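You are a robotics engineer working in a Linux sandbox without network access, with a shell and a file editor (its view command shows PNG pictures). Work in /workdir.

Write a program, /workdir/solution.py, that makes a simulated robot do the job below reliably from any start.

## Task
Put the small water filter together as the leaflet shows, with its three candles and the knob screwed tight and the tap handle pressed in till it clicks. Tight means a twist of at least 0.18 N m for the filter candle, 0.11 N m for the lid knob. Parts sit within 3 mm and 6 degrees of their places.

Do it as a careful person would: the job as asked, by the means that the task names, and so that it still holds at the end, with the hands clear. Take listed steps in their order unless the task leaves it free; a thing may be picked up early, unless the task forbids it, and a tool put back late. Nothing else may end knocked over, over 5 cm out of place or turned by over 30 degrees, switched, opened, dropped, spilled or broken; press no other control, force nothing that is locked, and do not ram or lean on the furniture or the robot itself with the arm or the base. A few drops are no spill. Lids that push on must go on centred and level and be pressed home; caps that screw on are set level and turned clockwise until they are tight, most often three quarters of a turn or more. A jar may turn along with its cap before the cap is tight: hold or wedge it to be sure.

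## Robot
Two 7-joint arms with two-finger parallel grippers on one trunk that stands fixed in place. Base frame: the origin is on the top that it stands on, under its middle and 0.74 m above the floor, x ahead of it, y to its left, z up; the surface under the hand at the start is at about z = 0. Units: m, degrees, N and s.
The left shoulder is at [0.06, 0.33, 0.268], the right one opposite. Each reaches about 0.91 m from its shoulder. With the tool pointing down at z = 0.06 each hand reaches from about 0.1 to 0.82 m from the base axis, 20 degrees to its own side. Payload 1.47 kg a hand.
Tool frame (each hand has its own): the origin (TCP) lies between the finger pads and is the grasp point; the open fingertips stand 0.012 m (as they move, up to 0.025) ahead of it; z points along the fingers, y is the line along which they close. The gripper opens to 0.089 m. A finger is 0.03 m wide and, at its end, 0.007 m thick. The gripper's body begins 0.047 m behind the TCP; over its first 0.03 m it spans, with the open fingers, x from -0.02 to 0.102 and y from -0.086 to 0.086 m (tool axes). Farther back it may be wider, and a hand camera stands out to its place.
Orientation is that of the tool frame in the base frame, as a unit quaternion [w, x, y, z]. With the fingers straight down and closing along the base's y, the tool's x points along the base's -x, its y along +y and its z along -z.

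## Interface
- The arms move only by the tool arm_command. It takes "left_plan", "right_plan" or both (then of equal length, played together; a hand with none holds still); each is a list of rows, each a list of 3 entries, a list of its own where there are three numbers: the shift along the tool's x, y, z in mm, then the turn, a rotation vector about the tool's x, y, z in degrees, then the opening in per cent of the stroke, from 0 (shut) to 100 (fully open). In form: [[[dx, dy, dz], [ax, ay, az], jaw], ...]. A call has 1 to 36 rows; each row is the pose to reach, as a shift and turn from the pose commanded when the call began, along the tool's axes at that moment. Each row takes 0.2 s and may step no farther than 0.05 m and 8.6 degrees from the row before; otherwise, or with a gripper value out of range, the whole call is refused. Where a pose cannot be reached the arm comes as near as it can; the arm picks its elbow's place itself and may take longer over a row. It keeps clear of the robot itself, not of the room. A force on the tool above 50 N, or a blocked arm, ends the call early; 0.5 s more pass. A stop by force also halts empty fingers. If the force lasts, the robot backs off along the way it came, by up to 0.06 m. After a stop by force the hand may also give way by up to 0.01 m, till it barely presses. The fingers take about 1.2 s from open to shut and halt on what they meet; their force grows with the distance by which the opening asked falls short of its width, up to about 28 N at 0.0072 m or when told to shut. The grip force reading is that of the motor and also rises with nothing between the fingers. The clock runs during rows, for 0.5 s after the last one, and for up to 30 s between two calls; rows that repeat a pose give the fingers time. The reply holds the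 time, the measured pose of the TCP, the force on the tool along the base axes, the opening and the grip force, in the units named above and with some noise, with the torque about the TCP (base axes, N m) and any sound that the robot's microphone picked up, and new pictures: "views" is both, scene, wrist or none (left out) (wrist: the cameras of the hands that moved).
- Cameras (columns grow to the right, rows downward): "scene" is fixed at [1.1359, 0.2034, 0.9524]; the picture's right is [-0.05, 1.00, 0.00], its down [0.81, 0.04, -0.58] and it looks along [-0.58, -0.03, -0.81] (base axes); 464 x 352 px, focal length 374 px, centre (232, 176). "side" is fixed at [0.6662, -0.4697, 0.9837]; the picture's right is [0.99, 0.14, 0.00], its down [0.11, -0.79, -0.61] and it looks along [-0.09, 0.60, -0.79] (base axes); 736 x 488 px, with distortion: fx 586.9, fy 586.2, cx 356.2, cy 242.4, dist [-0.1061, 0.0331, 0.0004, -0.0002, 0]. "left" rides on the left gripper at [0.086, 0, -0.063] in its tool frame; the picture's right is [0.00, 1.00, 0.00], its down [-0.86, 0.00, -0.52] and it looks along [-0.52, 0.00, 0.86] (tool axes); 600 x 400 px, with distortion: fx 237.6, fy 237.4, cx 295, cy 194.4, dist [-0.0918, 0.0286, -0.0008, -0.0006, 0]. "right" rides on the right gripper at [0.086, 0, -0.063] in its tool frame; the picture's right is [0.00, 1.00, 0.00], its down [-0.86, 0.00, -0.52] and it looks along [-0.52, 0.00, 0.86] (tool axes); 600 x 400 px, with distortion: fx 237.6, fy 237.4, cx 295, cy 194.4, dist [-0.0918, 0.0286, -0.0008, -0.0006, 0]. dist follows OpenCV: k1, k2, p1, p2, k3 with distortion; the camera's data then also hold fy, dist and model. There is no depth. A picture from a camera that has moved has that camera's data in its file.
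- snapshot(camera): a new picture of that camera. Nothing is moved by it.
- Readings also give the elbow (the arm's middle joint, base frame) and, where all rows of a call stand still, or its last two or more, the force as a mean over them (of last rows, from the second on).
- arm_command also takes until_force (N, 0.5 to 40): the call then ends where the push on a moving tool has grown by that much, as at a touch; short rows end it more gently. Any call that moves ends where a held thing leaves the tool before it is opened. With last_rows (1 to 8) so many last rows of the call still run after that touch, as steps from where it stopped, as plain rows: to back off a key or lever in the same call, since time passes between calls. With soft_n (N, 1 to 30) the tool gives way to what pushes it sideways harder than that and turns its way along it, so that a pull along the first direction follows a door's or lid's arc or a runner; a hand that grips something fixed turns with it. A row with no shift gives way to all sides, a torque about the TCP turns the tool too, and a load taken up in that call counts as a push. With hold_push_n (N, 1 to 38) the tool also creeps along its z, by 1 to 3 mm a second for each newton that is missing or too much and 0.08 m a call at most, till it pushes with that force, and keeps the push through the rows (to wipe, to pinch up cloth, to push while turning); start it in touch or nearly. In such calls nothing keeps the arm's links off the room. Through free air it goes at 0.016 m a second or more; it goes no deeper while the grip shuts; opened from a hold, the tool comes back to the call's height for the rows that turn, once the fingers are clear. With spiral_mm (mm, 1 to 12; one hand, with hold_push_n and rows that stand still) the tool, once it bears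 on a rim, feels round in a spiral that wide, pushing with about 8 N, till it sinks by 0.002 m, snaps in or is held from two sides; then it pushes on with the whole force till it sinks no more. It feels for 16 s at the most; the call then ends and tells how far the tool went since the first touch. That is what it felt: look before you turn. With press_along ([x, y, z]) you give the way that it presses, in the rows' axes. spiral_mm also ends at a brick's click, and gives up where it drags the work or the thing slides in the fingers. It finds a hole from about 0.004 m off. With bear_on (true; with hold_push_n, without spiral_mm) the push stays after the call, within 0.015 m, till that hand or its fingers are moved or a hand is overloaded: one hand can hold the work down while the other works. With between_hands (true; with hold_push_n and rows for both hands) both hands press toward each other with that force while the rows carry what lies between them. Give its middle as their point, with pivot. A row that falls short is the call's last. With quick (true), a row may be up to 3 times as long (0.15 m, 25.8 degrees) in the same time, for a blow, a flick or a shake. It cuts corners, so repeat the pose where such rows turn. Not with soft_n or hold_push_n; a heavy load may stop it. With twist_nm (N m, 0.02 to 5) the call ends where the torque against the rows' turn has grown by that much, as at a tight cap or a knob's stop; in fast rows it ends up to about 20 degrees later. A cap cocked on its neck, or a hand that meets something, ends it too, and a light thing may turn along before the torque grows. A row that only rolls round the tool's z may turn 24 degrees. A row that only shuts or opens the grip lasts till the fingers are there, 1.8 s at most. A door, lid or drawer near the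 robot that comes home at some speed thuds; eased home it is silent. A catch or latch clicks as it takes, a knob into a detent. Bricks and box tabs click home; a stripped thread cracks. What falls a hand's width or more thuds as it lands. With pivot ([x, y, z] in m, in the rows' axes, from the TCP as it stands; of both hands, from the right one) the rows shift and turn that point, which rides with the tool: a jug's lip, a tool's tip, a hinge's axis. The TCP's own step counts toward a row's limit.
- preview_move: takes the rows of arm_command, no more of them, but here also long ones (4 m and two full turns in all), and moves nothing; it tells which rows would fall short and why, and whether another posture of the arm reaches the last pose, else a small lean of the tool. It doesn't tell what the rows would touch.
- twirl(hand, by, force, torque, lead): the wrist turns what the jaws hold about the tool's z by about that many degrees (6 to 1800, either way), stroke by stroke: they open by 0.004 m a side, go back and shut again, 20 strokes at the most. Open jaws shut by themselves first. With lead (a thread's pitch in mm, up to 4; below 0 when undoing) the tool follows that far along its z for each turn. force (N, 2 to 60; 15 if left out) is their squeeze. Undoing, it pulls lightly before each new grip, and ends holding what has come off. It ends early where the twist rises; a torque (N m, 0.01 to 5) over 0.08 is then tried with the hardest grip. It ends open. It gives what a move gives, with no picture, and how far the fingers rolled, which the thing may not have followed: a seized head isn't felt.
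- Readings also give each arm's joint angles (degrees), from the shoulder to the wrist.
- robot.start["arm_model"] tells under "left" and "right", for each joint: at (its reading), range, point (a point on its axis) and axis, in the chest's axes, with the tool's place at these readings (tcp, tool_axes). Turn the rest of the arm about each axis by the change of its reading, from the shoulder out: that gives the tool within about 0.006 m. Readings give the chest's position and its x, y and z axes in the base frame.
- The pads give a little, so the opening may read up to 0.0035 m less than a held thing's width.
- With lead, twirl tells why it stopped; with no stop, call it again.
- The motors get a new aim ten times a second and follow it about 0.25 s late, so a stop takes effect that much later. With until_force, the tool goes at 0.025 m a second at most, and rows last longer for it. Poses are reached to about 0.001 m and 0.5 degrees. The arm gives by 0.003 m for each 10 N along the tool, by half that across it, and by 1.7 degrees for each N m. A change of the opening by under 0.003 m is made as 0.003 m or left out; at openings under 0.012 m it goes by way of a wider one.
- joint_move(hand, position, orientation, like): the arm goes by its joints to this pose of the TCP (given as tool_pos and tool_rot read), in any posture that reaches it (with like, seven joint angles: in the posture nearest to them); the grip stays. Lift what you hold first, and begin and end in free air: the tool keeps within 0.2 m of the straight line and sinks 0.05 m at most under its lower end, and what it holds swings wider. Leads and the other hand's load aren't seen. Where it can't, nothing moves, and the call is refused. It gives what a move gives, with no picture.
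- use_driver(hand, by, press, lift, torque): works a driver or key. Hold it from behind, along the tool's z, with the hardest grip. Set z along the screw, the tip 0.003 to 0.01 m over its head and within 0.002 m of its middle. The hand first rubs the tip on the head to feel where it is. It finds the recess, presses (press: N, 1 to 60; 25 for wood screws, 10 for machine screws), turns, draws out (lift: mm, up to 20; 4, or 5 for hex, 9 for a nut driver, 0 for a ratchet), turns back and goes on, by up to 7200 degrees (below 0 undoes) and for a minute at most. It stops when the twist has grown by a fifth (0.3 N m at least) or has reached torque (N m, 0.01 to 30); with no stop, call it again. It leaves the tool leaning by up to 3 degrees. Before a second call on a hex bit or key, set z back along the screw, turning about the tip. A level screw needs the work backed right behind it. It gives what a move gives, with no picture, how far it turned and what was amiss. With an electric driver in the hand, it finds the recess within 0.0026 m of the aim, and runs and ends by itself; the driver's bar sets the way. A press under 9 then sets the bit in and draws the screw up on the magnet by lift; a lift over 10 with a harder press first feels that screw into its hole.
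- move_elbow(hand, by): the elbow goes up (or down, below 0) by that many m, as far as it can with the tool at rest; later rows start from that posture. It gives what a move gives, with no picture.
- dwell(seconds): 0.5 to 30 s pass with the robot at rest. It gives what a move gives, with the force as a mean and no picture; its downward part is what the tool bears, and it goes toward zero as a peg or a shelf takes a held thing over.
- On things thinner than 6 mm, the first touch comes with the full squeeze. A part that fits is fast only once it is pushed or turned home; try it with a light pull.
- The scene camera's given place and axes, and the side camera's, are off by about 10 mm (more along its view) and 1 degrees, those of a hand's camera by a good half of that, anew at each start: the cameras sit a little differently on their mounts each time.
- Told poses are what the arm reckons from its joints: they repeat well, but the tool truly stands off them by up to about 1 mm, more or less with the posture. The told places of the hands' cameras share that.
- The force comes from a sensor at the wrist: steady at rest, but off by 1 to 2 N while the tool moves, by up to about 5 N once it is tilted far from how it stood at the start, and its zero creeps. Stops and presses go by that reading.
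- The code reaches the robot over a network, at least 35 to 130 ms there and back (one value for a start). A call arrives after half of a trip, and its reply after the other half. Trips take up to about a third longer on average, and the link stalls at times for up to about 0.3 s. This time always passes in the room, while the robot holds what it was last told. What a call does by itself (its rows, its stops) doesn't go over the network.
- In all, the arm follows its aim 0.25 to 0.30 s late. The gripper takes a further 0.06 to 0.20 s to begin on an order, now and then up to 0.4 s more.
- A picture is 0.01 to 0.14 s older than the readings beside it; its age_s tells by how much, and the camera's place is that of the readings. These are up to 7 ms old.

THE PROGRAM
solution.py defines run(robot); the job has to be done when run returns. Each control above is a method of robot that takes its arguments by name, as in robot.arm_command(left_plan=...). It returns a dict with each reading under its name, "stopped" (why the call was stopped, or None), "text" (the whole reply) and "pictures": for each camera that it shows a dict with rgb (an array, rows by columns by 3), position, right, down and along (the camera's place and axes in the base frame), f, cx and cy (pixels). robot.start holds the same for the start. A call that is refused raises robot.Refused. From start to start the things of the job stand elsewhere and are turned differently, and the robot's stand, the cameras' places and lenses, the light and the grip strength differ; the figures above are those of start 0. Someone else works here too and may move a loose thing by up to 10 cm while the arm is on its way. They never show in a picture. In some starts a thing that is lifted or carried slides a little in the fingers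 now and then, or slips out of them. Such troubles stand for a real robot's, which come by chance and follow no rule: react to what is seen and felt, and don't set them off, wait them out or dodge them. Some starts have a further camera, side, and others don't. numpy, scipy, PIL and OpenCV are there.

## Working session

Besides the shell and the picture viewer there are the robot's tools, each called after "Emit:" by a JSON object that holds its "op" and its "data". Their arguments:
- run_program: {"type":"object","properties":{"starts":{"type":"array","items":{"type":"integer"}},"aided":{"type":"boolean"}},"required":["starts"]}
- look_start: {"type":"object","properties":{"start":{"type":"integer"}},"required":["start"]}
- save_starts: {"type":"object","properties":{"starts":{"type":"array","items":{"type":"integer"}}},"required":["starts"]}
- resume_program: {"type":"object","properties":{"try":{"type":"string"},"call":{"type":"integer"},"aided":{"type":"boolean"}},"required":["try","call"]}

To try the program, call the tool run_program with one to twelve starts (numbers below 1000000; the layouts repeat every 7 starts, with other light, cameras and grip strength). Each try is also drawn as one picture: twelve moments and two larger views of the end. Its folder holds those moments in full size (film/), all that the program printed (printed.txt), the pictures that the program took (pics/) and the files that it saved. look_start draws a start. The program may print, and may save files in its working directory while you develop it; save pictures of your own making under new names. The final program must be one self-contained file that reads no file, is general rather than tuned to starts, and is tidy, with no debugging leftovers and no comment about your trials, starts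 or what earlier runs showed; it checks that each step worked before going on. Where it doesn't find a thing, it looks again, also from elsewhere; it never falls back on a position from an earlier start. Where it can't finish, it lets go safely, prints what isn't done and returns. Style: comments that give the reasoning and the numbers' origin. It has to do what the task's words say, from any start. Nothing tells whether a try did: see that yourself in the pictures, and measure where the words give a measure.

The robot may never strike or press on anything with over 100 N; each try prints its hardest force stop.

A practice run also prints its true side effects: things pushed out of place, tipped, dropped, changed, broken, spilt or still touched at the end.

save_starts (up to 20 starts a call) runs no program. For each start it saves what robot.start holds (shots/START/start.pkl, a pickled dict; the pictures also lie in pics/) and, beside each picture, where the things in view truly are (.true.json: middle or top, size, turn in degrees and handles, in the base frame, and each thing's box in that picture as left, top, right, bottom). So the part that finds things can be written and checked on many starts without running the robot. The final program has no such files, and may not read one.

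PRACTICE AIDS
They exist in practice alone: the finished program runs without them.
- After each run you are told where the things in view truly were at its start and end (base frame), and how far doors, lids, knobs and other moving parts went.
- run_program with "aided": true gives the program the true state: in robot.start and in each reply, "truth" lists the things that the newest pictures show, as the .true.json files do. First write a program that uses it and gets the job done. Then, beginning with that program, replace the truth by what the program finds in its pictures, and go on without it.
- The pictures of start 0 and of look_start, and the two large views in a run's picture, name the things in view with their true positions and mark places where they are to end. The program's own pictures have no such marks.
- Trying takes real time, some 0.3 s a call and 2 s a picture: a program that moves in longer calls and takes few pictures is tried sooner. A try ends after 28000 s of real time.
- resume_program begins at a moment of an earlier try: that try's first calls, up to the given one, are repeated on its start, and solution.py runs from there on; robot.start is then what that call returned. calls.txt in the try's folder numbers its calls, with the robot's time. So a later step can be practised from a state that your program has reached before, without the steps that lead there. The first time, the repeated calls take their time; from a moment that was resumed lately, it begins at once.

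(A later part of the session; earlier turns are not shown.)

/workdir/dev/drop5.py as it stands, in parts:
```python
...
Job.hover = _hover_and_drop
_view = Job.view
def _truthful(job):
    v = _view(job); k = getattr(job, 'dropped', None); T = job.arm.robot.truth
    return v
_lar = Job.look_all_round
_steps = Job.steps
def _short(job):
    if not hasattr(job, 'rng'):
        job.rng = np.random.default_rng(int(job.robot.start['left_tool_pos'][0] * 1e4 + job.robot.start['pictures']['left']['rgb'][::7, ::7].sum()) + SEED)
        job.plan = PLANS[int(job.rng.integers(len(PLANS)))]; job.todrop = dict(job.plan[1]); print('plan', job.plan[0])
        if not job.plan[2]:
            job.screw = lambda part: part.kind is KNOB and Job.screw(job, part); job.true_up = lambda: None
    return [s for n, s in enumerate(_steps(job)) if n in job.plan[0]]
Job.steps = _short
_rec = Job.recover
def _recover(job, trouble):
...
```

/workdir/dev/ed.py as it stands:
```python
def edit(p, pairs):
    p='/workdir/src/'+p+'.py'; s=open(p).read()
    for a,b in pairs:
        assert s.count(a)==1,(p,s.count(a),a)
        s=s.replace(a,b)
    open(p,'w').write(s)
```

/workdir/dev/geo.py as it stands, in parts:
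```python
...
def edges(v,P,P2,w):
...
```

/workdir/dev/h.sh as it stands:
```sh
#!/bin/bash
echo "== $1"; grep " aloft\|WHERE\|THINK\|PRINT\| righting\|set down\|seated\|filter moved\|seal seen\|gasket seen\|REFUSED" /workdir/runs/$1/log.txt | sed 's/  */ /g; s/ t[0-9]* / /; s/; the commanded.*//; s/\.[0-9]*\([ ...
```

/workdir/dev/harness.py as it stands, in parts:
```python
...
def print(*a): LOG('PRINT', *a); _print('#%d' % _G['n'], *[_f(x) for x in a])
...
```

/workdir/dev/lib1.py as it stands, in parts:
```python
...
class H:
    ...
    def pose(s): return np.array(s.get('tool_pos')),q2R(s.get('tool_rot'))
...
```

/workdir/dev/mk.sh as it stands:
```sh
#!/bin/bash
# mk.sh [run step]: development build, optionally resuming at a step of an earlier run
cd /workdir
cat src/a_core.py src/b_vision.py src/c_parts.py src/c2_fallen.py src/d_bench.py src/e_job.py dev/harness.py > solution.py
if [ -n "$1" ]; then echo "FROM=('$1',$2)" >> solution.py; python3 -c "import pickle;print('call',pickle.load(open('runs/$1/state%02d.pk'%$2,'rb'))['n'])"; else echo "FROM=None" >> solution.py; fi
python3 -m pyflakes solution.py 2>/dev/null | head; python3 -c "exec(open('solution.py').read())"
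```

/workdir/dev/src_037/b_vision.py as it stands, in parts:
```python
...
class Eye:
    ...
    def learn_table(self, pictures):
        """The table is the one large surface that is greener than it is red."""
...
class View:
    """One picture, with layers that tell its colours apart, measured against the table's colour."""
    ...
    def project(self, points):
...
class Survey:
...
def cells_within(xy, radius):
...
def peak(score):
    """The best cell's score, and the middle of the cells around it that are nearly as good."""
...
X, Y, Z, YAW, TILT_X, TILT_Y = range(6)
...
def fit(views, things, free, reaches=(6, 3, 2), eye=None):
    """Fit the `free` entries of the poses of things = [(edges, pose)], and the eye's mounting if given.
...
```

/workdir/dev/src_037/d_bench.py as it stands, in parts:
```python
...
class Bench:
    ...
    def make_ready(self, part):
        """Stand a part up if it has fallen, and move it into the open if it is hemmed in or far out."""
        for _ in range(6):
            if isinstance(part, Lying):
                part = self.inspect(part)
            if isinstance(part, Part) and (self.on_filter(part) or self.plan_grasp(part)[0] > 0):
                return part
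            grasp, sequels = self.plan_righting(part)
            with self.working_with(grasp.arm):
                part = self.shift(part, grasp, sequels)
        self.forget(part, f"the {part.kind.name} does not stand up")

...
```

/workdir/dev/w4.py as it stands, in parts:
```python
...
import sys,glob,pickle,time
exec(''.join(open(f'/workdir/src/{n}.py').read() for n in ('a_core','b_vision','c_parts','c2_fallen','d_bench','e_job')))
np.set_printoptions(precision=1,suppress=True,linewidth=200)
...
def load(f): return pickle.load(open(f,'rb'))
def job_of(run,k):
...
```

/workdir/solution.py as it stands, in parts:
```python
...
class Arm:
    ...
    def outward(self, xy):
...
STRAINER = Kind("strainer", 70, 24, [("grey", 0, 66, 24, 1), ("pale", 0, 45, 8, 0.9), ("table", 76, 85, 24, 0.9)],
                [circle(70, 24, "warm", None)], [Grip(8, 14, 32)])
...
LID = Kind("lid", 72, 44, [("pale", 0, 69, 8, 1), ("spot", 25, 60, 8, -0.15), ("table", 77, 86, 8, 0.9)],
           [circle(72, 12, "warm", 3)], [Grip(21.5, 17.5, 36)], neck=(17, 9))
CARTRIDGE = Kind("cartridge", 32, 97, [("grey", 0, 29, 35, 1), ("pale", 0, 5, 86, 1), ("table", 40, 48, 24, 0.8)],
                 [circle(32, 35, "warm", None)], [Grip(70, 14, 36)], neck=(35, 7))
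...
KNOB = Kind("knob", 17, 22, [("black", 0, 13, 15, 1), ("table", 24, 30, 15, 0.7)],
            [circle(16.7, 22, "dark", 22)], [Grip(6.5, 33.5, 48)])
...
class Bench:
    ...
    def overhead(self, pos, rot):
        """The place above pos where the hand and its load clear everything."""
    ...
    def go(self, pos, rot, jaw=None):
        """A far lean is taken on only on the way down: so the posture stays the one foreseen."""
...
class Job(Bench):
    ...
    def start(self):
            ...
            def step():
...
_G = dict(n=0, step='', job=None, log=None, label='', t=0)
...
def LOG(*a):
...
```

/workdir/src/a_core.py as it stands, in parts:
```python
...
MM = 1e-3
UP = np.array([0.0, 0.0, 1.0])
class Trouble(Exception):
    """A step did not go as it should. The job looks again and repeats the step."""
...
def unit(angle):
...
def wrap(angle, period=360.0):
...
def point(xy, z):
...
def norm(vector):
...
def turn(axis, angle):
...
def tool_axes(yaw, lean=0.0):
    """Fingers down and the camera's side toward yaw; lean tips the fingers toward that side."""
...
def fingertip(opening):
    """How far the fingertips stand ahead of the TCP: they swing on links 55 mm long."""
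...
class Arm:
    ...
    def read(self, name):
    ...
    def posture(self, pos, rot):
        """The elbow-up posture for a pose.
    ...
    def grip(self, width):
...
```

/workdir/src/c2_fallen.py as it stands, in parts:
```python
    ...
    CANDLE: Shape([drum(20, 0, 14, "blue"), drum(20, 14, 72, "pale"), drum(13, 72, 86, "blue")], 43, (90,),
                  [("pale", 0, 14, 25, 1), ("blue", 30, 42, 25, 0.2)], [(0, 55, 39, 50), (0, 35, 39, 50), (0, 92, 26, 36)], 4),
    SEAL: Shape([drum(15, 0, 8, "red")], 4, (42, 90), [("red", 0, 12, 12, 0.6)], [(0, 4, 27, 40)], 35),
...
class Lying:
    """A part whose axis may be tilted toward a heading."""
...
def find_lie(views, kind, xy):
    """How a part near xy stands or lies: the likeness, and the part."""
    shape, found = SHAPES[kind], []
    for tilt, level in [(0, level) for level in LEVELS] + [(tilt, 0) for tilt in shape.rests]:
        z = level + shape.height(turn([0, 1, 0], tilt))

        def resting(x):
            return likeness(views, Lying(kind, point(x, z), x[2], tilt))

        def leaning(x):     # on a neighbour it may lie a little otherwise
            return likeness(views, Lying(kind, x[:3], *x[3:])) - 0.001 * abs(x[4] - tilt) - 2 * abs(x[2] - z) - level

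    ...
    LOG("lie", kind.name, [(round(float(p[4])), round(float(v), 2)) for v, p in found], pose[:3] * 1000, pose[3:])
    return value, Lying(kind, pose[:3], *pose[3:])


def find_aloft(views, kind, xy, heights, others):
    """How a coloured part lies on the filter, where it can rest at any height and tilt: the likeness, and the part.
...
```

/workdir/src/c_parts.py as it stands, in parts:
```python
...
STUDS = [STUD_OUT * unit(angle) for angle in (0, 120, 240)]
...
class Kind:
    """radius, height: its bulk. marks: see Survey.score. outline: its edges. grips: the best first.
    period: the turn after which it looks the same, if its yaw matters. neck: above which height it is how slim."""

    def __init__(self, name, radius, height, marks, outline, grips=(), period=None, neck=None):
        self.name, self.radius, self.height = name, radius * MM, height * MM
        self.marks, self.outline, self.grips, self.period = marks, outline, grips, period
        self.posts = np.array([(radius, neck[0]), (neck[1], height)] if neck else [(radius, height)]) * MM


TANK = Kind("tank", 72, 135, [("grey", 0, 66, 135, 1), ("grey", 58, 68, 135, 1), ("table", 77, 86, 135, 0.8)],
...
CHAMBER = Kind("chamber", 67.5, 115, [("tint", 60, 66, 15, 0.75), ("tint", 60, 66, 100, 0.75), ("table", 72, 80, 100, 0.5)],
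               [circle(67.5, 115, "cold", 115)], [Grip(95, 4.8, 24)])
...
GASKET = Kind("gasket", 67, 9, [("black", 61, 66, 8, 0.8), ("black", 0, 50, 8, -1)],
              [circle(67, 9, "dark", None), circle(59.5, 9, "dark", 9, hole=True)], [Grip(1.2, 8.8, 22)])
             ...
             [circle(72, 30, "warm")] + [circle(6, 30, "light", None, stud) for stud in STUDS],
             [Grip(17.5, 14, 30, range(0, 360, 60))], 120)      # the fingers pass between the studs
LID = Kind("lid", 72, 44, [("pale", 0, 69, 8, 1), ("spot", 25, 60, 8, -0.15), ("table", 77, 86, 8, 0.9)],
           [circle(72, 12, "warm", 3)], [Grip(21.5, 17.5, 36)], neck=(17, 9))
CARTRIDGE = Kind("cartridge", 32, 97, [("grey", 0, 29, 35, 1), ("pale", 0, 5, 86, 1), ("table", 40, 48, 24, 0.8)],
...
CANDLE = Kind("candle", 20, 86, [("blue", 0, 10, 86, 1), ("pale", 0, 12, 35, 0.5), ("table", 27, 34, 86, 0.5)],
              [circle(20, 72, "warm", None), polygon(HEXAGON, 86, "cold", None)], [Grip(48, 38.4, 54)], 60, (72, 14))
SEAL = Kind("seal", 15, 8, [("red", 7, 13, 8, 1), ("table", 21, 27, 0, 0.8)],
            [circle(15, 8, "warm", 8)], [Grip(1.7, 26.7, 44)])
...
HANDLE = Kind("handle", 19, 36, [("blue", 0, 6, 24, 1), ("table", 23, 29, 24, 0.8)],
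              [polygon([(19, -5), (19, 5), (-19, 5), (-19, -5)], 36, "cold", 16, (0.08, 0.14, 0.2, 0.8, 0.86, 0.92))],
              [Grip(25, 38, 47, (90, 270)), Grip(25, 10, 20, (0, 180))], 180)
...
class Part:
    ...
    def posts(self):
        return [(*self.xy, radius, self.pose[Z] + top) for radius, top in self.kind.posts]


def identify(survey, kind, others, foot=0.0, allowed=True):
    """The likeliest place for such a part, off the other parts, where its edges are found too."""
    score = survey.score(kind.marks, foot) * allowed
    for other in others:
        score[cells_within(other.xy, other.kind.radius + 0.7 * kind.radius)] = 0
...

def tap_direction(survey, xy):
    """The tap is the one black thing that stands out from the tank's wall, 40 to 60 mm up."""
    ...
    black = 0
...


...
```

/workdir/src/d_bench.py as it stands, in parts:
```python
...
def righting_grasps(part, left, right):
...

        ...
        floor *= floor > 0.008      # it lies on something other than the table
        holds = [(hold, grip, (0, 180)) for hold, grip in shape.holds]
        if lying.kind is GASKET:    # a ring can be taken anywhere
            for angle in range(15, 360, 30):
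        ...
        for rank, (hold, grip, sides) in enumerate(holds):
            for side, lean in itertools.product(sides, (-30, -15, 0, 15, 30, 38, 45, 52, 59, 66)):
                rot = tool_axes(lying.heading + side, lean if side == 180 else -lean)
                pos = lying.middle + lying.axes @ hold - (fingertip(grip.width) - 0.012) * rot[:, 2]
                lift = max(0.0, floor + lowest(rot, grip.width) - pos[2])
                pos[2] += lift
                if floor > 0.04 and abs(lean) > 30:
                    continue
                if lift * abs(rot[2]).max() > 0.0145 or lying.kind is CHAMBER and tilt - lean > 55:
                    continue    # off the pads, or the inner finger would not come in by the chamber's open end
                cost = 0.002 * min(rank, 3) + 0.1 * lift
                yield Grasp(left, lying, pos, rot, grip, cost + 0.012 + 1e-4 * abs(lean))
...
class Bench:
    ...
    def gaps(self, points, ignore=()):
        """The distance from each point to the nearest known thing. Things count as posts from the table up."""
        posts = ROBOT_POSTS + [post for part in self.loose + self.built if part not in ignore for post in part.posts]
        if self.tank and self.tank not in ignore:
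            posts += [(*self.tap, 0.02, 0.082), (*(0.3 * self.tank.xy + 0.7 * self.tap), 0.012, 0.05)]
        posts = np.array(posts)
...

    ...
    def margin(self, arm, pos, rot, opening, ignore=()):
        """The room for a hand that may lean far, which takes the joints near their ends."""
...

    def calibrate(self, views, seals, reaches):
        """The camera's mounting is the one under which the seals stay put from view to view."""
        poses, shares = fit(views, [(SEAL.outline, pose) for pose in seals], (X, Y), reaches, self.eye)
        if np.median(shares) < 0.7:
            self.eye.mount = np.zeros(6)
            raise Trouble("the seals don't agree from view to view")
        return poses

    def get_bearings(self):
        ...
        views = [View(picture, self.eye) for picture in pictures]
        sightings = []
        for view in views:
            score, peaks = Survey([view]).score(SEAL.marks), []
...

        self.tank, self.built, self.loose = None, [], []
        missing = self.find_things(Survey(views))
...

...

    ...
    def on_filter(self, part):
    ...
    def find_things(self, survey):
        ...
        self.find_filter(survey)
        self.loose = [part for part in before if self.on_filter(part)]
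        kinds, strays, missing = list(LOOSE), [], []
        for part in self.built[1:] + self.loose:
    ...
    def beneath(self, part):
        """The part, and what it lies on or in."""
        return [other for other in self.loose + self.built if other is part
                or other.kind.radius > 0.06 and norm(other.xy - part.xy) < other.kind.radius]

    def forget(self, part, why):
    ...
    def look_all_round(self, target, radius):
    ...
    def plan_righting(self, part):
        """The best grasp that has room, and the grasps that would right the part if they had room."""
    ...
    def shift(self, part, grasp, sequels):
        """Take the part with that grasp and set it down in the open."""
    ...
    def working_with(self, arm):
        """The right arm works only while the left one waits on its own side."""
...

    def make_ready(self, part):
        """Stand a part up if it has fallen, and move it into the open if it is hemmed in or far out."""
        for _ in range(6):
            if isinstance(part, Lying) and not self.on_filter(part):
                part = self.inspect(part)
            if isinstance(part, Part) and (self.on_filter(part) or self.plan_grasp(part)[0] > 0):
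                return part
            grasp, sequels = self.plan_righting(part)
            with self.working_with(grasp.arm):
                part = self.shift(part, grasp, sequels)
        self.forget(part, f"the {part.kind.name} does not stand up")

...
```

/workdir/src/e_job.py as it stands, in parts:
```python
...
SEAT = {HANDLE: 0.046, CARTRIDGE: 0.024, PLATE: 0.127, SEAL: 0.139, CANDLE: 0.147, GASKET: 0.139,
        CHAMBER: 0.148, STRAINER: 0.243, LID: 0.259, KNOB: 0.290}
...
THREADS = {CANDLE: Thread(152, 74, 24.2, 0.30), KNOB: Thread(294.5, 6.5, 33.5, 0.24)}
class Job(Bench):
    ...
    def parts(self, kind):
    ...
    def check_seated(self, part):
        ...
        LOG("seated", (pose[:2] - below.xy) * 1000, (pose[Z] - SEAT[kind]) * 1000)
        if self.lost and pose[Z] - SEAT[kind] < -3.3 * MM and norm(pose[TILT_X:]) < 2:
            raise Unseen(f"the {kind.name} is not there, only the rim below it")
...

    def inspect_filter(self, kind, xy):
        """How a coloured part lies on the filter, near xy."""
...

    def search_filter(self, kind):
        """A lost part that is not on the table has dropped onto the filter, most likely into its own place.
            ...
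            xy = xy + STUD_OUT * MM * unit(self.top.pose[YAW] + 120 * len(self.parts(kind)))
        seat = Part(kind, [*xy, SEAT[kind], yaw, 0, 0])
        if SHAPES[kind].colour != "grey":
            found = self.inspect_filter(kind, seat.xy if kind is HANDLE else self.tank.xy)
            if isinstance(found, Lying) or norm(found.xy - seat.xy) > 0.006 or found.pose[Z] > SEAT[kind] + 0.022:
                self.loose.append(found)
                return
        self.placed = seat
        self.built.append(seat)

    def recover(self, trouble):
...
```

```bash
cd /workdir && python3 - <<'E'
exec(open('/workdir/dev/ed.py').read())
s=open('/workdir/src/d_bench.py').read(); a=s.index("        sightings = []\n"); b=s.index("        self.tank, self.built, self.loose = None")
edit('d_bench',[(s[a:b],'''        self.calibrate_roughly(views)
        seals = self.calibrate(views, [[*xy, 0, 0, 0, 0] for _, xy in find_seals(views)], (8, 4, 2.5, 2))

'''),
('''    def calibrate(self, views, seals, reaches):
        """The camera's mounting is the one under which the seals stay put from view to view."""
''','''    def calibrate_roughly(self, views):
        """The camera's mounting is the one under which the seals stay put from view to view.

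        As it is told, they wander by up to 25 mm: too far to trace their edges. So their common middle comes first."""
        self.eye.mount, middles = np.zeros(6), []
        for view in views:
            values, places = zip(*find_seals([view]))
            if min(values) > 0.6:
                middles.append((view, point(np.mean(places, axis=0), SEAL.height)))
        if len(middles) < 2:
            raise Trouble("the three seals are not in sight")
        pixels = np.array([view.project(middle) for view, middle in middles])

        def misses(x):
            self.eye.mount = x[3:] * np.repeat([MM, 0.002], 3)
            middle = middles[0][1] + x[:3] * (MM, MM, 0)
            return np.append([view.project(middle) for view, _ in middles] - pixels, 0.1 * x)

        misses(least_squares(misses, np.zeros(9), loss="soft_l1").x)

    def calibrate(self, views, seals, reaches):
'''),
('''            self.eye.mount = np.zeros(6)
            raise Trouble("the seals don't''','''            raise Trouble("the seals don't'''),
])
edit('c_parts',[('''def tap_direction(''','''def find_seals(views):
    """The three likeliest places of seals, each with its score."""
    score, peaks = Survey(views).score(SEAL.marks), []
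    for _ in range(3):
        peaks.append(peak(score))
        score[cells_within(peaks[-1][1], 0.025)] = 0
    return peaks


def tap_direction(''')])
E
cat > dev/x4.py <<'E'
exec(open('/workdir/dev/w4.py').read().split("\nif __name__")[0])
import os
from multiprocessing import Pool
def one(run):
    try: job=job_of(run,1)
    except Exception: return None
    pics=[load(f)['pic'] for f in sorted(glob.glob(f'/workdir/runs/{run}/*_00.pkl'))[:10]]
    if len(pics)<10 or 'tool' not in pics[0]: return None
    final=job.eye.mount.copy(); job.eye.learn_table(pics); views=[View(p,job.eye) for p in pics]
    job.eye.mount=np.zeros(6); n=sum(min(v for v,_ in find_seals([w]))>.6 for w in views)
    try: job.calibrate_roughly(views)
    except Trouble as e: return run,n,e
    seeds=np.array([xy for _,xy in find_seals(views)])
    poses,shares=fit(views,[(SEAL.outline,[*xy,0,0,0,0]) for xy in seeds],(X,Y),(8,4,2.5,2),job.eye)
    return run,n,'seed err %.1f'%(abs(seeds-poses[:,:2]).max()*1000),'shares %.2f'%min(shares),'mount',final*1000,'diff %.1f'%(abs(job.eye.mount-final).max()*1000)
if __name__=='__main__':
    with Pool(2) as P:
        for r in P.imap(one,sorted(os.path.basename(r) for r in glob.glob('/workdir/runs/03[3-8]_*'))):
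            if r: print(*r)
E
time OMP_NUM_THREADS=1 python3 dev/x4.py
```

```text
033_start1 6 seed err 0.5 shares 0.99 mount [ 7.4 -3.1 -4.4  9.5 -6.8 -5.8] diff 0.6
033_start3 6 seed err 0.4 shares 1.00 mount [-1.8  5.2 -2.3 -2.3 -4.3 -9.7] diff 1.6
033_start4 6 seed err 0.5 shares 0.99 mount [ 1.   3.2 -2.9  4.2  2.4  4.5] diff 4.4
033_start5 6 seed err 0.8 shares 1.00 mount [-1.7 -3.8 -4.3 -1.2  7.6  7. ] diff 1.5
034_start20 5 seed err 0.7 shares 0.99 mount [ 3.6  7.4  2.3 10.1 -4.3 -2.7] diff 3.4
034_start21 5 seed err 0.5 shares 1.00 mount [ 2.7 -4.2 -2.4 -4.2 -1.8 -2.8] diff 2.7
034_start22 6 seed err 0.4 shares 1.00 mount [ 3.2  3.1  0.  -1.1  5.4 -0.1] diff 1.5
034_start23 5 seed err 0.8 shares 1.00 mount [ 1.  -5.   0.2 -2.8 -6.2 -3.3] diff 9.5
034_start26 6 seed err 0.5 shares 1.00 mount [ 0.1 -5.3  2.1 -2.7  8.   7.1] diff 6.4
036_start17 6 seed err 0.3 shares 1.00 mount [ 2.6 -3.3  1.5  1.   4.8 -2.9] diff 2.7
036_start18 6 seed err 0.4 shares 1.00 mount [ 6.3 -2.3  5.1 -0.2  5.4 -9. ] diff 2.7
036_start20 5 seed err 0.6 shares 0.99 mount [ 3.4  7.7  2.1 10.9 -3.4 -2. ] diff 2.8
036_start21 5 seed err 0.8 shares 1.00 mount [ 3.2 -4.3 -2.5 -4.7 -3.2 -3.4] diff 1.7
036_start22 6 seed err 0.6 shares 1.00 mount [ 3.1  3.   0.1 -0.9  5.6 -0.6] diff 2.8
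036_start23 5 seed err 0.6 shares 1.00 mount [ 1.1 -4.6 -0.4 -1.7 -6.9 -1.9] diff 4.5
036_start26 6 seed err 0.5 shares 1.00 mount [-0.5 -5.4  2.1 -3.   9.8  7.3] diff 7.6
037_start100 5 seed err 0.5 shares 1.00 mount [ 0.3 -3.6  4.  -2.4 -4.6 -1.7] diff 3.2
037_start101 6 seed err 0.5 shares 1.00 mount [ 3.3 -0.6 -2.3  2.9  7.4  0.1] diff 2.0
037_start102 6 seed err 0.5 shares 0.94 mount [-0.6 -6.1  9.   8.3  0.7  8.5] diff 7.6
037_start103 6 seed err 0.3 shares 0.97 mount [4.7 2.  2.  1.5 7.1 9.7] diff 3.3
037_start104 5 seed err 0.6 shares 0.96 mount [ 0.1 -2.5 -1.5 -2.  -5.4 -3.9] diff 3.1
037_start105 5 seed err 0.8 shares 0.99 mount [ 1.8  1.5 -4.5 -4.2 12.6 -1.3] diff 3.3
037_start106 6 seed err 0.6 shares 0.99 mount [-4.1  0.1 -8.8  2.2  2.  -6. ] diff 4.1
038_start30 5 seed err 0.6 shares 1.00 mount [-3.2  1.9  7.1 -4.1 -2.6  9. ] diff 2.5
038_start31 6 seed err 0.7 shares 0.99 mount [ -1.3   2.2   1.3  16.4  -1.8 -10.4] diff 5.9
038_start32 6 seed err 0.7 shares 0.99 mount [-2.1  1.7  5.9 11.7  7.5 -6.6] diff 7.0
038_start33 6 seed err 0.6 shares 0.97 mount [-1.2  2.1 -4.1  4.1 -0.6  7. ] diff 4.4
038_start34 5 seed err 0.7 shares 0.96 mount [ 7.7 -1.3 -6.9  2.1  6.3 -9.4] diff 1.8
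038_start35 5 seed err 0.9 shares 1.00 mount [-5.  -5.2  0.5  5.4  7.4 -2.4] diff 0.9
038_start36 6 seed err 0.7 shares 0.99 mount [ 3.9  0.2 -1.6  3.7  5.1 -4.6] diff 0.6
038_start37 5 seed err 0.8 shares 0.99 mount [ 4.   4.9 -5.  -5.9  6.2 -7.3] diff 6.3
038_start38 6 seed err 0.5 shares 1.00 mount [-1.8 -0.7  9.8  2.4  0.9 -5.8] diff 5.3
038_start39 6 seed err 0.6 shares 1.00 mount [  3.9   0.    5.3 -10.7  12.8  -1.6] diff 1.7
real	0m55.378s
user	1m32.674s
sys	0m13.891s
```

```bash
cd /workdir && python3 - <<'E'
exec(open('/workdir/dev/ed.py').read())
edit('d_bench',[
('''            self.eye.mount = x[3:] * np.repeat([MM, 0.002], 3)
            middle = middles[0][1] + x[:3] * (MM, MM, 0)
''','''            middle, self.eye.mount = middles[0][1] + point(x, 0) * MM, x[2:] * np.repeat([MM, 0.002], 3)
'''),
("np.zeros(9), loss","np.zeros(8), loss"),
('''        self.loose = [part for part in before if self.on_filter(part)]
''','''        self.loose = [part for part in before if isinstance(part, Part) and self.on_filter(part)]
'''),
('''            if isinstance(part, Lying) and not self.on_filter(part):
''','''            if isinstance(part, Lying):
'''),
('''            grasp, sequels = self.plan_righting(part)
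            with self.working_with(grasp.arm):
                part = self.shift(part, grasp, sequels)
''','''            part = self.relocate(part)
'''),
('''    def make_ready(self, part):
''','''    def relocate(self, part):
        grasp, sequels = self.plan_righting(part)
        with self.working_with(grasp.arm):
            return self.shift(part, grasp, sequels)

    def make_ready(self, part):
'''),
('''        if self.tank and self.tank not in ignore:
''','''        posts += [post for part in ignore[1:] if isinstance(part, Part) for post in part.inner_posts]
        if self.tank and self.tank not in ignore:
'''),
('''        """The distance from each point to the nearest known thing. Things count as posts from the table up."""
''','''        """The distance from each point to the nearest known thing. Things count as posts from the table up.

        ignore: the part that is to be taken, then those that it lies on, of which only what stands up from them counts."""
'''),
('''        return [other for other in self.loose + self.built if other is part
                or other.kind.radius > 0.06 and norm(other.xy - part.xy) < other.kind.radius]
''','''        return [part] + [other for other in self.loose + self.built if other is not part
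                         and other.kind.radius > 0.06 and norm(other.xy - part.xy) < other.kind.radius]
'''),
('''            for side, lean in itertools.product(sides, (-30, -15, 0, 15, 30, 38, 45, 52, 59, 66)):
                rot = tool_axes(lying.heading + side, lean if side == 180 else -lean)
                pos = lying.middle + lying.axes @ hold - (fingertip(grip.width) - 0.012) * rot[:, 2]
''','''            for side, lean, aside in itertools.product(sides, leanings, asides):
                rot = tool_axes(lying.heading + side, lean if side == 180 else -lean)
                pos = lying.middle + lying.axes @ hold - rot @ (aside, 0, fingertip(grip.width) - 0.012)
'''),
('''                if floor > 0.04 and abs(lean) > 30:
                    continue
''',''),
('''        holds = [(hold, grip, (0, 180)) for hold, grip in shape.holds]
''','''        leanings, asides = (-60, -45, -30, -15, 0, 15, 30, 38, 45, 52, 59, 66), (0,)
        if floor > 0.04:            # on the filter the hand stays steep, and may need the pads' edges to get into a corner
            leanings, asides = (-30, -15, 0, 15, 30), (0, -0.008, 0.008)
        holds = [(hold, grip, (0, 180)) for hold, grip in shape.holds]
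'''),
("cost = 0.002 * min(rank, 3) + 0.1 * lift","cost = 0.002 * min(rank, 3) + 0.1 * lift + 0.4 * abs(aside)"),
])
edit('c_parts',[
('''    period: the turn after which it looks the same, if its yaw matters. neck: above which height it is how slim."""

    def __init__(self, name, radius, height, marks, outline, grips=(), period=None, neck=None):
''','''    period: the turn after which it looks the same, if its yaw matters. neck: above which height it is how slim.
    inner: x, y, radius and top of what stands up round a thing that lies on it."""

    def __init__(self, name, radius, height, marks, outline, grips=(), period=None, neck=None, inner=()):
'''),
('''        self.posts = np.array([(radius, neck[0]), (neck[1], height)] if neck else [(radius, height)]) * MM
''','''        self.posts = np.array([(radius, neck[0]), (neck[1], height)] if neck else [(radius, height)]) * MM
        self.inner = np.array(inner) * MM
'''),
('''range(0, 360, 60))], 120)      # the fingers pass between the studs
''','''range(0, 360, 60))], 120,      # the fingers pass between the studs
             inner=[(0, 0, 7, 34), *[(*stud, 6, 30) for stud in STUDS], *[(*74 * unit(angle), 5.5, 30) for angle in range(0, 360, 4)]])
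'''),
("neck=(17, 9))","neck=(17, 9), inner=[(0, 0, 9, 44)])"),
('''        return [(*self.xy, radius, self.pose[Z] + top) for radius, top in self.kind.posts]
''','''        return [(*self.xy, radius, self.pose[Z] + top) for radius, top in self.kind.posts]

    @property
    def inner_posts(self):
        spin = turn(UP, self.pose[YAW])[:2, :2]
        return [(*(self.xy + spin @ (x, y)), radius, self.pose[Z] + top) for x, y, radius, top in self.kind.inner]
'''),
])
edit('c2_fallen',[
("(0, 92, 26, 36)], 4)","(0, 92, 26, 36), (0, 8, 39, 50)], 4)"),
('''    return value, Lying(kind, pose[:3], *pose[3:])


def find_stray''','''    return value, Lying(kind, pose[:3], pose[3], wrap(pose[4], 180 if kind in (SEAL, GASKET, CHAMBER) else 360))


def find_stray'''),
])
s=open('/workdir/src/e_job.py').read(); a=s.index("    def inspect_filter"); b=s.index("    def search_filter")
edit('e_job',[(s[a:b],''),
(" < -3.3 * MM and norm(pose[TILT_X:]) < 2:"," < -3.3 * MM:"),
('''            found = self.inspect_filter(kind, seat.xy if kind is HANDLE else self.tank.xy)
            if isinstance(found, Lying) or norm(found.xy - seat.xy) > 0.006 or found.pose[Z] > SEAT[kind] + 0.022:
                self.loose.append(found)
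                return
''','''            middle, high = xy if kind is HANDLE else self.tank.xy, max(part.top for part in self.built) + kind.height
            views = self.look_all_round(point(middle, high - 0.02), 0.07)
            like, found = find_aloft(views, kind, middle, (SEAT[kind] - 0.02, high + 0.03), self.parts(kind))
            if like < 0.3:
                raise Trouble(f"the {kind.name} is neither on the table nor on the filter")
            askew = found.tilt > (40 if kind is SEAL else 12)       # pressing it down its stud sets a seal level
            if askew or norm(found.xy - xy) > 0.006 or found.foot[2] > SEAT[kind] + 0.024:
                self.loose.append(found)
                self.relocate(found)
                return
'''),
('''        seat = Part(kind, [*xy, SEAT[kind], yaw, 0, 0])
''',''),
('''        self.placed = seat
        self.built.append(seat)
''','''        self.placed = Part(kind, [*xy, THREADS[kind].start if kind in THREADS else SEAT[kind], yaw, 0, 0])
        self.built.append(self.placed)
'''),
])
E
cat > dev/x5.py <<'E'
exec(open('/workdir/dev/w4.py').read().split("\nif __name__")[0])
L=lambda r: round(math.degrees(math.acos(min(1,-r[2,2]))))
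def show(job,p):
    job.loose.append(p); t=time.time()
    try: g,seq=job.plan_righting(p)
    except Trouble as e: print(e); return
    print(p.kind.name,g.arm.side,g.pos*1000,'tip',(g.pos+g.rot[:,2]*fingertip(g.grip.width)-p.middle)*1000,'lean',L(g.rot),g.then is not None and L(g.then),g.arm.posture(g.pos,g.rot).angles,'margin %.1f'%(job.margin(g.arm,g.pos,g.rot,g.grip.opening,job.beneath(p))*1000),round(g.grip.width*1000),'%.1fs'%(time.time()-t)); job.loose.remove(p)
if __name__=='__main__':
    job=job_of('038_start31',4); job.loose=[p for p in job.loose if p.kind is not CANDLE]; show(job,Lying(CANDLE,[.3676,.170,.020],12,90))
    job=job_of('038_start30',3); show(job,Lying(SEAL,[.368,.107,.151],-64,20)); show(job,Lying(SEAL,[.364,.110,.153],-56,88))
E
python3 dev/x5.py; grep aloft runs/038_start30/log.txt | cut -c1-100
```

```text
candle left [333.4 162.7  32. ] tip [-34.2  -7.3 -12. ] lean 0 False [  31.5   -2.5    0.   159.6   -0.    23.  -136.5] margin -1.4 39 1.0s
seal left [373.8  95.  173.1] tip [ 0.4 -0.8  0.6] lean 30 10 [ 43.2  11.3   0.  112.  -10.2  85.2 -18.2] margin 2.9 27 0.5s
seal left [371.5  98.9 168.8] tip [ 0.5 -0.8 -5.7] lean 30 23 [ 41.2  11.7   0.  111.9  -7.3  85.6 -12.9] margin -1.4 27 0.9s
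#274 t417 aloft seal 913 0.813 [368.1 107.3 151.3] [-64.4  20.5]
#450 t662 aloft seal 690 0.7214 [364.  110.8 153.2] [-56.6  88.8]
#516 t765 aloft seal 760 0.7002 [363.2 111.4 152. ] [119.9  93.8]
#582 t862 aloft seal 723 0.7256 [364.2 111.1 152.3] [-58.5  87.1]
#650 t962 aloft seal 647 0.6955 [364.7 110.6 152.9] [-68.9 102.1]
#718 t1074 aloft seal 716 0.7029 [365.1 110.8 152.1] [-60.7  87.9]
#786 t1177 aloft seal 742 0.7235 [364.3 111.3 152. ] [121.7  95.2]
```

```bash
cd /workdir && cat > dev/lostnow.py <<'E'

# resume right after a loss: the first call of fetch only pretends that the part has just left the fingers
_steps0 = Job.steps
def _lost_steps(job):
    def first(step):
        def run_():
            if not getattr(job, 'pretended', False):
                job.pretended = True; p = [p for p in job.loose if p.kind is LOSTKIND][0]; job.loose.remove(p); job.held, job.grip = p, LOSTKIND.grips[0]; job.arm.jaw = 0
                raise Trouble('lost (resumed)')
            step()
        return run_
    return [(n, first(s)) for n, s in _steps0(job)][:LAST + 1]
Job.steps = _lost_steps
E
dev/mk.sh 037_start104 11; cat dev/lostnow.py >> solution.py; echo "LOSTKIND=GASKET; LAST=12" >> solution.py; sed -n 762,764p runs/037_start104/calls.txt | cut -c1-120
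```

```text
call 739
762 1127.3 s arm_command
763 1128.4 s dwell
764 1128.5 s snapshot
```

Emit:
{"op": "resume_program", "data": {"try": "037_start104", "call": 763, "aided": true}}

```text
start 104: the program ran to its end; ended at 1128 s after 0 calls; force stops 0; side effects: none; picture: runs/039_start104/film.png
truly, at the start (base frame, m): small filter tank middle [0.396, 0.016, 0.068], turned 70.0 degrees; mineral cartridge middle [0.551, 0.414, 0.049], turned 148.0 degrees; candle plate middle [0.583, 0.251, 0.017], turned 135.0 degrees; candle seal middle [0.602, -0.034, 0.004], turned 20.0 degrees; candle seal middle [0.532, 0.097, 0.004], turned -82.0 degrees; candle seal middle [0.658, 0.006, 0.004], turned 130.0 degrees; large gasket middle [0.147, 0.087, 0.029], turned -43.0 degrees; upper chamber middle [0.235, -0.134, 0.058], turned -45.0 degrees; strainer middle [0.147, 0.087, 0.012], turned -43.0 degrees; small filter lid middle [0.696, 0.125, 0.022], turned -131.0 degrees; tap handle middle [0.475, 0.136, 0.018], turned -49.0 degrees; filter candle middle [0.688, 0.428, 0.043], turned 139.0 degrees; filter candle middle [0.632, 0.362, 0.043], turned 127.0 degrees; filter candle middle [0.449, 0.208, 0.043], turned -35.0 degrees; lid knob middle [0.527, 0.166, 0.011], turned -45.0 degrees; water filter leaflet middle [0.371, 0.51, 0.133], turned 57.0 degrees
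truly, at the end (base frame, m): small filter tank middle [0.396, 0.015, 0.068], turned 69.0 degrees; mineral cartridge middle [0.369, 0.025, 0.073], turned 120.0 degrees; candle plate middle [0.368, 0.026, 0.144], turned 68.0 degrees; candle seal middle [0.334, 0.04, 0.143], turned -164.0 degrees; candle seal middle [0.396, 0.049, 0.143], turned 8.0 degrees; candle seal middle [0.372, -0.009, 0.143], turned 75.0 degrees; large gasket middle [0.369, 0.04, 0.192], turned 42.0 degrees; upper chamber middle [0.235, -0.134, 0.058], turned -45.0 degrees; strainer middle [0.148, 0.087, 0.012], turned -42.0 degrees; small filter lid middle [0.696, 0.125, 0.022], turned -131.0 degrees; tap handle middle [0.479, -0.016, 0.064], turned -111.0 degrees; filter candle middle [0.373, -0.009, 0.19], turned 109.0 degrees; filter candle middle [0.335, 0.04, 0.19], turned 99.0 degrees; filter candle middle [0.396, 0.049, 0.19], turned -35.0 degrees; lid knob middle [0.527, 0.166, 0.011], turned -45.0 degrees; water filter leaflet middle [0.371, 0.51, 0.133], turned 57.0 degrees
EXC ck (most recent call last):
  File "solution.py", line 2106, in run
    try: _run(_Proxy(robot))
         ~~~~^^^^^^^^^^^^^^^
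  File "solution.py", line 2030, in run
    job = Job(robot)
  File "solution.py", line 1557, in __init__
    super().__init__(robot)
    ~~~~~~~~~~~~~~~~^^^^^^^
  File "solution.py", line 975, in __init__
    self.robot, self.eye = robot, Eye(robot.start["pictures"]["left"], self.arm)
                                      ~~~~~~~~~~~~~~~~~~~~~~~^^^^^^^^
KeyError: 'left'

end at 0 0 real 0
```

Emit:
{"op": "resume_program", "data": {"try": "037_start104", "call": 764, "aided": true}}

```text
start 104: the program ran to its end; ended at 1131 s after 3 calls; force stops 0; side effects: none; picture: runs/040_start104/film.png
truly, at the start (base frame, m): small filter tank middle [0.396, 0.016, 0.068], turned 70.0 degrees; mineral cartridge middle [0.551, 0.414, 0.049], turned 148.0 degrees; candle plate middle [0.583, 0.251, 0.017], turned 135.0 degrees; candle seal middle [0.602, -0.034, 0.004], turned 20.0 degrees; candle seal middle [0.532, 0.097, 0.004], turned -82.0 degrees; candle seal middle [0.658, 0.006, 0.004], turned 130.0 degrees; large gasket middle [0.147, 0.087, 0.029], turned -43.0 degrees; upper chamber middle [0.235, -0.134, 0.058], turned -45.0 degrees; strainer middle [0.147, 0.087, 0.012], turned -43.0 degrees; small filter lid middle [0.696, 0.125, 0.022], turned -131.0 degrees; tap handle middle [0.475, 0.136, 0.018], turned -49.0 degrees; filter candle middle [0.688, 0.428, 0.043], turned 139.0 degrees; filter candle middle [0.632, 0.362, 0.043], turned 127.0 degrees; filter candle middle [0.449, 0.208, 0.043], turned -35.0 degrees; lid knob middle [0.527, 0.166, 0.011], turned -45.0 degrees; water filter leaflet middle [0.371, 0.51, 0.133], turned 57.0 degrees
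truly, at the end (base frame, m): small filter tank middle [0.396, 0.015, 0.068], turned 69.0 degrees; candle plate middle [0.368, 0.026, 0.144], turned 68.0 degrees; candle seal middle [0.334, 0.04, 0.143], turned -164.0 degrees; candle seal middle [0.396, 0.049, 0.143], turned 8.0 degrees; large gasket middle [0.369, 0.04, 0.192], turned 42.0 degrees; upper chamber middle [0.235, -0.134, 0.058], turned -45.0 degrees; strainer middle [0.148, 0.087, 0.012], turned -42.0 degrees; small filter lid middle [0.696, 0.125, 0.022], turned -131.0 degrees; tap handle middle [0.479, -0.016, 0.064], turned -111.0 degrees; filter candle middle [0.373, -0.009, 0.19], turned 109.0 degrees; filter candle middle [0.335, 0.04, 0.19], turned 99.0 degrees; filter candle middle [0.396, 0.049, 0.19], turned -35.0 degrees; lid knob middle [0.527, 0.166, 0.011], turned -45.0 degrees; water filter leaflet middle [0.371, 0.51, 0.133], turned 57.0 degrees
#740 the gasket: lost (resumed)
EXC obot.snapshot(camera="left")["pictures"]["left"], tool=(self.arm.pos, self.arm.rot))
                ~~~~~~~~~~~~~~~~~~~^^^^^^^^^^^^^^^
  File "solution.py", line 2092, in call
    want = job.arm.pos + job.arm.rot @ (held[1] + held[2] @ (UP * job.held.kind.height / 2))
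                                                  ~~~~~~~~^~~~~~~~~~~~~~~~~~~~~~~~~~~~~~~~~
ValueError: matmul: Input operand 0 does not have enough dimensions (has 0, gufunc core with signature (n?,k),(k,m?)->(n?,m?) requires 1)

end at 742 1130.7 real 2
```

```bash
cd /workdir; dev/h.sh 040_start104; tail -5 runs/040_start104/log.txt | cut -c1-250
```

```text
== 040_start104
#740 PRINT the gasket: lost (resumed)
#740 t1130 ===== 11 the gasket
#740 t1130 PRINT the gasket: lost (resumed)
#742 t1131 b'Traceback (most recent call last):\n   File "solution.py", line 2106, in run\n     try: _run(_Proxy(robot))\n          ~~~~^^^^^^^^^^^^^^^\n   File "solution.py", line 2033, in run\n     if not job.attempt(name, step):\n            ~~~~~
```

```bash
cd /workdir && sed -i 's/job.arm.jaw = 0$/job.arm.jaw = 0; job.held_foot, job.held_axes = np.zeros(3), np.eye(3)/' dev/lostnow.py && dev/mk.sh 037_start104 11; cat dev/lostnow.py >> solution.py; echo "LOSTKIND=GASKET; LAST=12" >> solution.py
```

```text
call 739
```

Emit:
{"op": "resume_program", "data": {"try": "037_start104", "call": 764, "aided": true}}

```text
start 104: the program ran to its end; ended at 1392 s after 167 calls; force stops 0; side effects: none; picture: runs/041_start104/film.png
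truly, at the start (base frame, m): small filter tank middle [0.396, 0.016, 0.068], turned 70.0 degrees; mineral cartridge middle [0.551, 0.414, 0.049], turned 148.0 degrees; candle plate middle [0.583, 0.251, 0.017], turned 135.0 degrees; candle seal middle [0.602, -0.034, 0.004], turned 20.0 degrees; candle seal middle [0.532, 0.097, 0.004], turned -82.0 degrees; candle seal middle [0.658, 0.006, 0.004], turned 130.0 degrees; large gasket middle [0.147, 0.087, 0.029], turned -43.0 degrees; upper chamber middle [0.235, -0.134, 0.058], turned -45.0 degrees; strainer middle [0.147, 0.087, 0.012], turned -43.0 degrees; small filter lid middle [0.696, 0.125, 0.022], turned -131.0 degrees; tap handle middle [0.475, 0.136, 0.018], turned -49.0 degrees; filter candle middle [0.688, 0.428, 0.043], turned 139.0 degrees; filter candle middle [0.632, 0.362, 0.043], turned 127.0 degrees; filter candle middle [0.449, 0.208, 0.043], turned -35.0 degrees; lid knob middle [0.527, 0.166, 0.011], turned -45.0 degrees; water filter leaflet middle [0.371, 0.51, 0.133], turned 57.0 degrees
truly, at the end (base frame, m): small filter tank middle [0.396, 0.015, 0.068], turned 69.0 degrees; candle plate middle [0.37, 0.025, 0.144], turned 69.0 degrees; candle seal middle [0.336, 0.038, 0.143], turned -164.0 degrees; candle seal middle [0.398, 0.048, 0.143], turned 9.0 degrees; large gasket middle [0.37, 0.026, 0.144], turned 60.0 degrees; upper chamber middle [0.369, 0.025, 0.206], turned 67.0 degrees; strainer middle [0.148, 0.087, 0.012], turned -42.0 degrees; small filter lid middle [0.696, 0.125, 0.022], turned -131.0 degrees; tap handle middle [0.479, -0.016, 0.064], turned -111.0 degrees; filter candle middle [0.375, -0.011, 0.19], turned 110.0 degrees; filter candle middle [0.336,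 0.038, 0.19], turned 100.0 degrees; filter candle middle [0.398, 0.047, 0.19], turned -35.0 degrees; lid knob middle [0.527, 0.166, 0.011], turned -45.0 degrees
#740 the gasket: lost (resumed)
#903 The filter is put together.
end at 906 1391.6 real 294
```

```bash
cd /workdir; dev/h.sh 041_start104; tail -3 runs/041_start104/log.txt | cut -c1-250
```

```text
== 041_start104
#740 PRINT the gasket: lost (resumed)
#786 aloft gasket 2617 0 [367 40 191] [-87 132]
#786 righting left [352 2 255] lean 30 False [39 13 0 95 15 96 31] 6 9
#794 set down [545 291 116] [ 5 34 0 86 -1 88 -1]
#868 gasket seen 0.9786
#903 seated [-1 1] -1.416
#903 PRINT The filter is put together.
#903 t1389 check chamber 0.91 [-1.5  0.9 -1.4] [166.9   0.1   0.3]
#903 t1389 seated [-1.8  1.1] -1.416
#903 t1389 PRINT The filter is put together.
```

```bash
cd /workdir && python3 - <<'E'
s=open('dev/drop5.py').read()
s=s.replace("job.plan = PLANS[int(job.rng.integers(len(PLANS)))]","tank = [t for t in job.robot.start['truth'] if 'tank' in t['name']][0]['centre']; job.plan = PLANS[ORDER[int(np.argmin(np.linalg.norm(np.array([(443,85),(424,50),(418,39),(457,75),(446,65),(440,51),(396,16)]) - np.array(tank[:2]) * 1000, axis=1)))]]")
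s=s.replace("""_view = Job.view
def _truthful(job):
    v = _view(job); k = getattr(job, 'dropped', None); T = job.arm.robot.truth
    return v
_lar = Job.look_all_round
""","")
a=s.index("_rec = Job.recover")
s=s[:a]+'''_look_round = Job.look_round
def _where(job):
    missing = _look_round(job); k = job.lost
    if k:
        rot = tool_axes(job.arm.outward(job.tank.xy)); job.go(job.overhead(point(job.tank.xy - .02 * unit(job.arm.outward(job.tank.xy)), .42), rot), rot); _G['label'] = 'where'; job.view()
        for t in pickle.load(open(sorted(glob.glob('*where.pkl'))[-1], 'rb'))['truth']:
            if t['name'].endswith({'candle': 'filter candle', 'lid': 'filter lid'}.get(k.name, k.name)):
                LOG('   WHERE', k.name, (np.array(t['centre']) - point(job.tank.xy, 0)) * 1000, 'tilt', t['tilt'], 'yaw', t['yaw'])
    return missing
Job.look_round = _where
'''
open('dev/drop5.py','w').write(s)
E
dev/mk.sh; cat dev/drop5.py >> solution.py; cat >> solution.py <<'E'
SEED=2; HEIGHTS=(0.0,0.11); ORDER=[0,0,1,1,2,2,2]
PLANS=[([0,1,2,3],{HANDLE:2,CARTRIDGE:2},True), ([0,3,4,5,6,7],{SEAL:3,CANDLE:1},False), ([0,3,11,12,13,14,15],{STRAINER:1,LID:1,KNOB:2},False)]
E
python3 -c "exec(open('solution.py').read())"; python3 -c "
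import pickle;s=pickle.load(open('/workdir/shots/0/start.pkl','rb'));print(s.keys())" | cut -c1-400; grep -l tank shots/0/pics/*.true.json
```

```text
dict_keys(['stopped', 'text', 'time_s', 'left_tool_pos', 'left_tool_rot', 'left_force', 'left_moment', 'left_opening', 'left_grasp_force', 'left_joint angles', 'left_elbow', 'right_tool_pos', 'right_tool_rot', 'right_force', 'right_moment', 'right_opening', 'right_grasp_force', 'right_joint angles', 'right_elbow', 'chest position', 'chest axes', 'pictures', 'arm_model'])
shots/0/pics/000_left.true.json
shots/0/pics/000_right.true.json
shots/0/pics/000_scene.true.json
shots/0/pics/000_side.true.json
```

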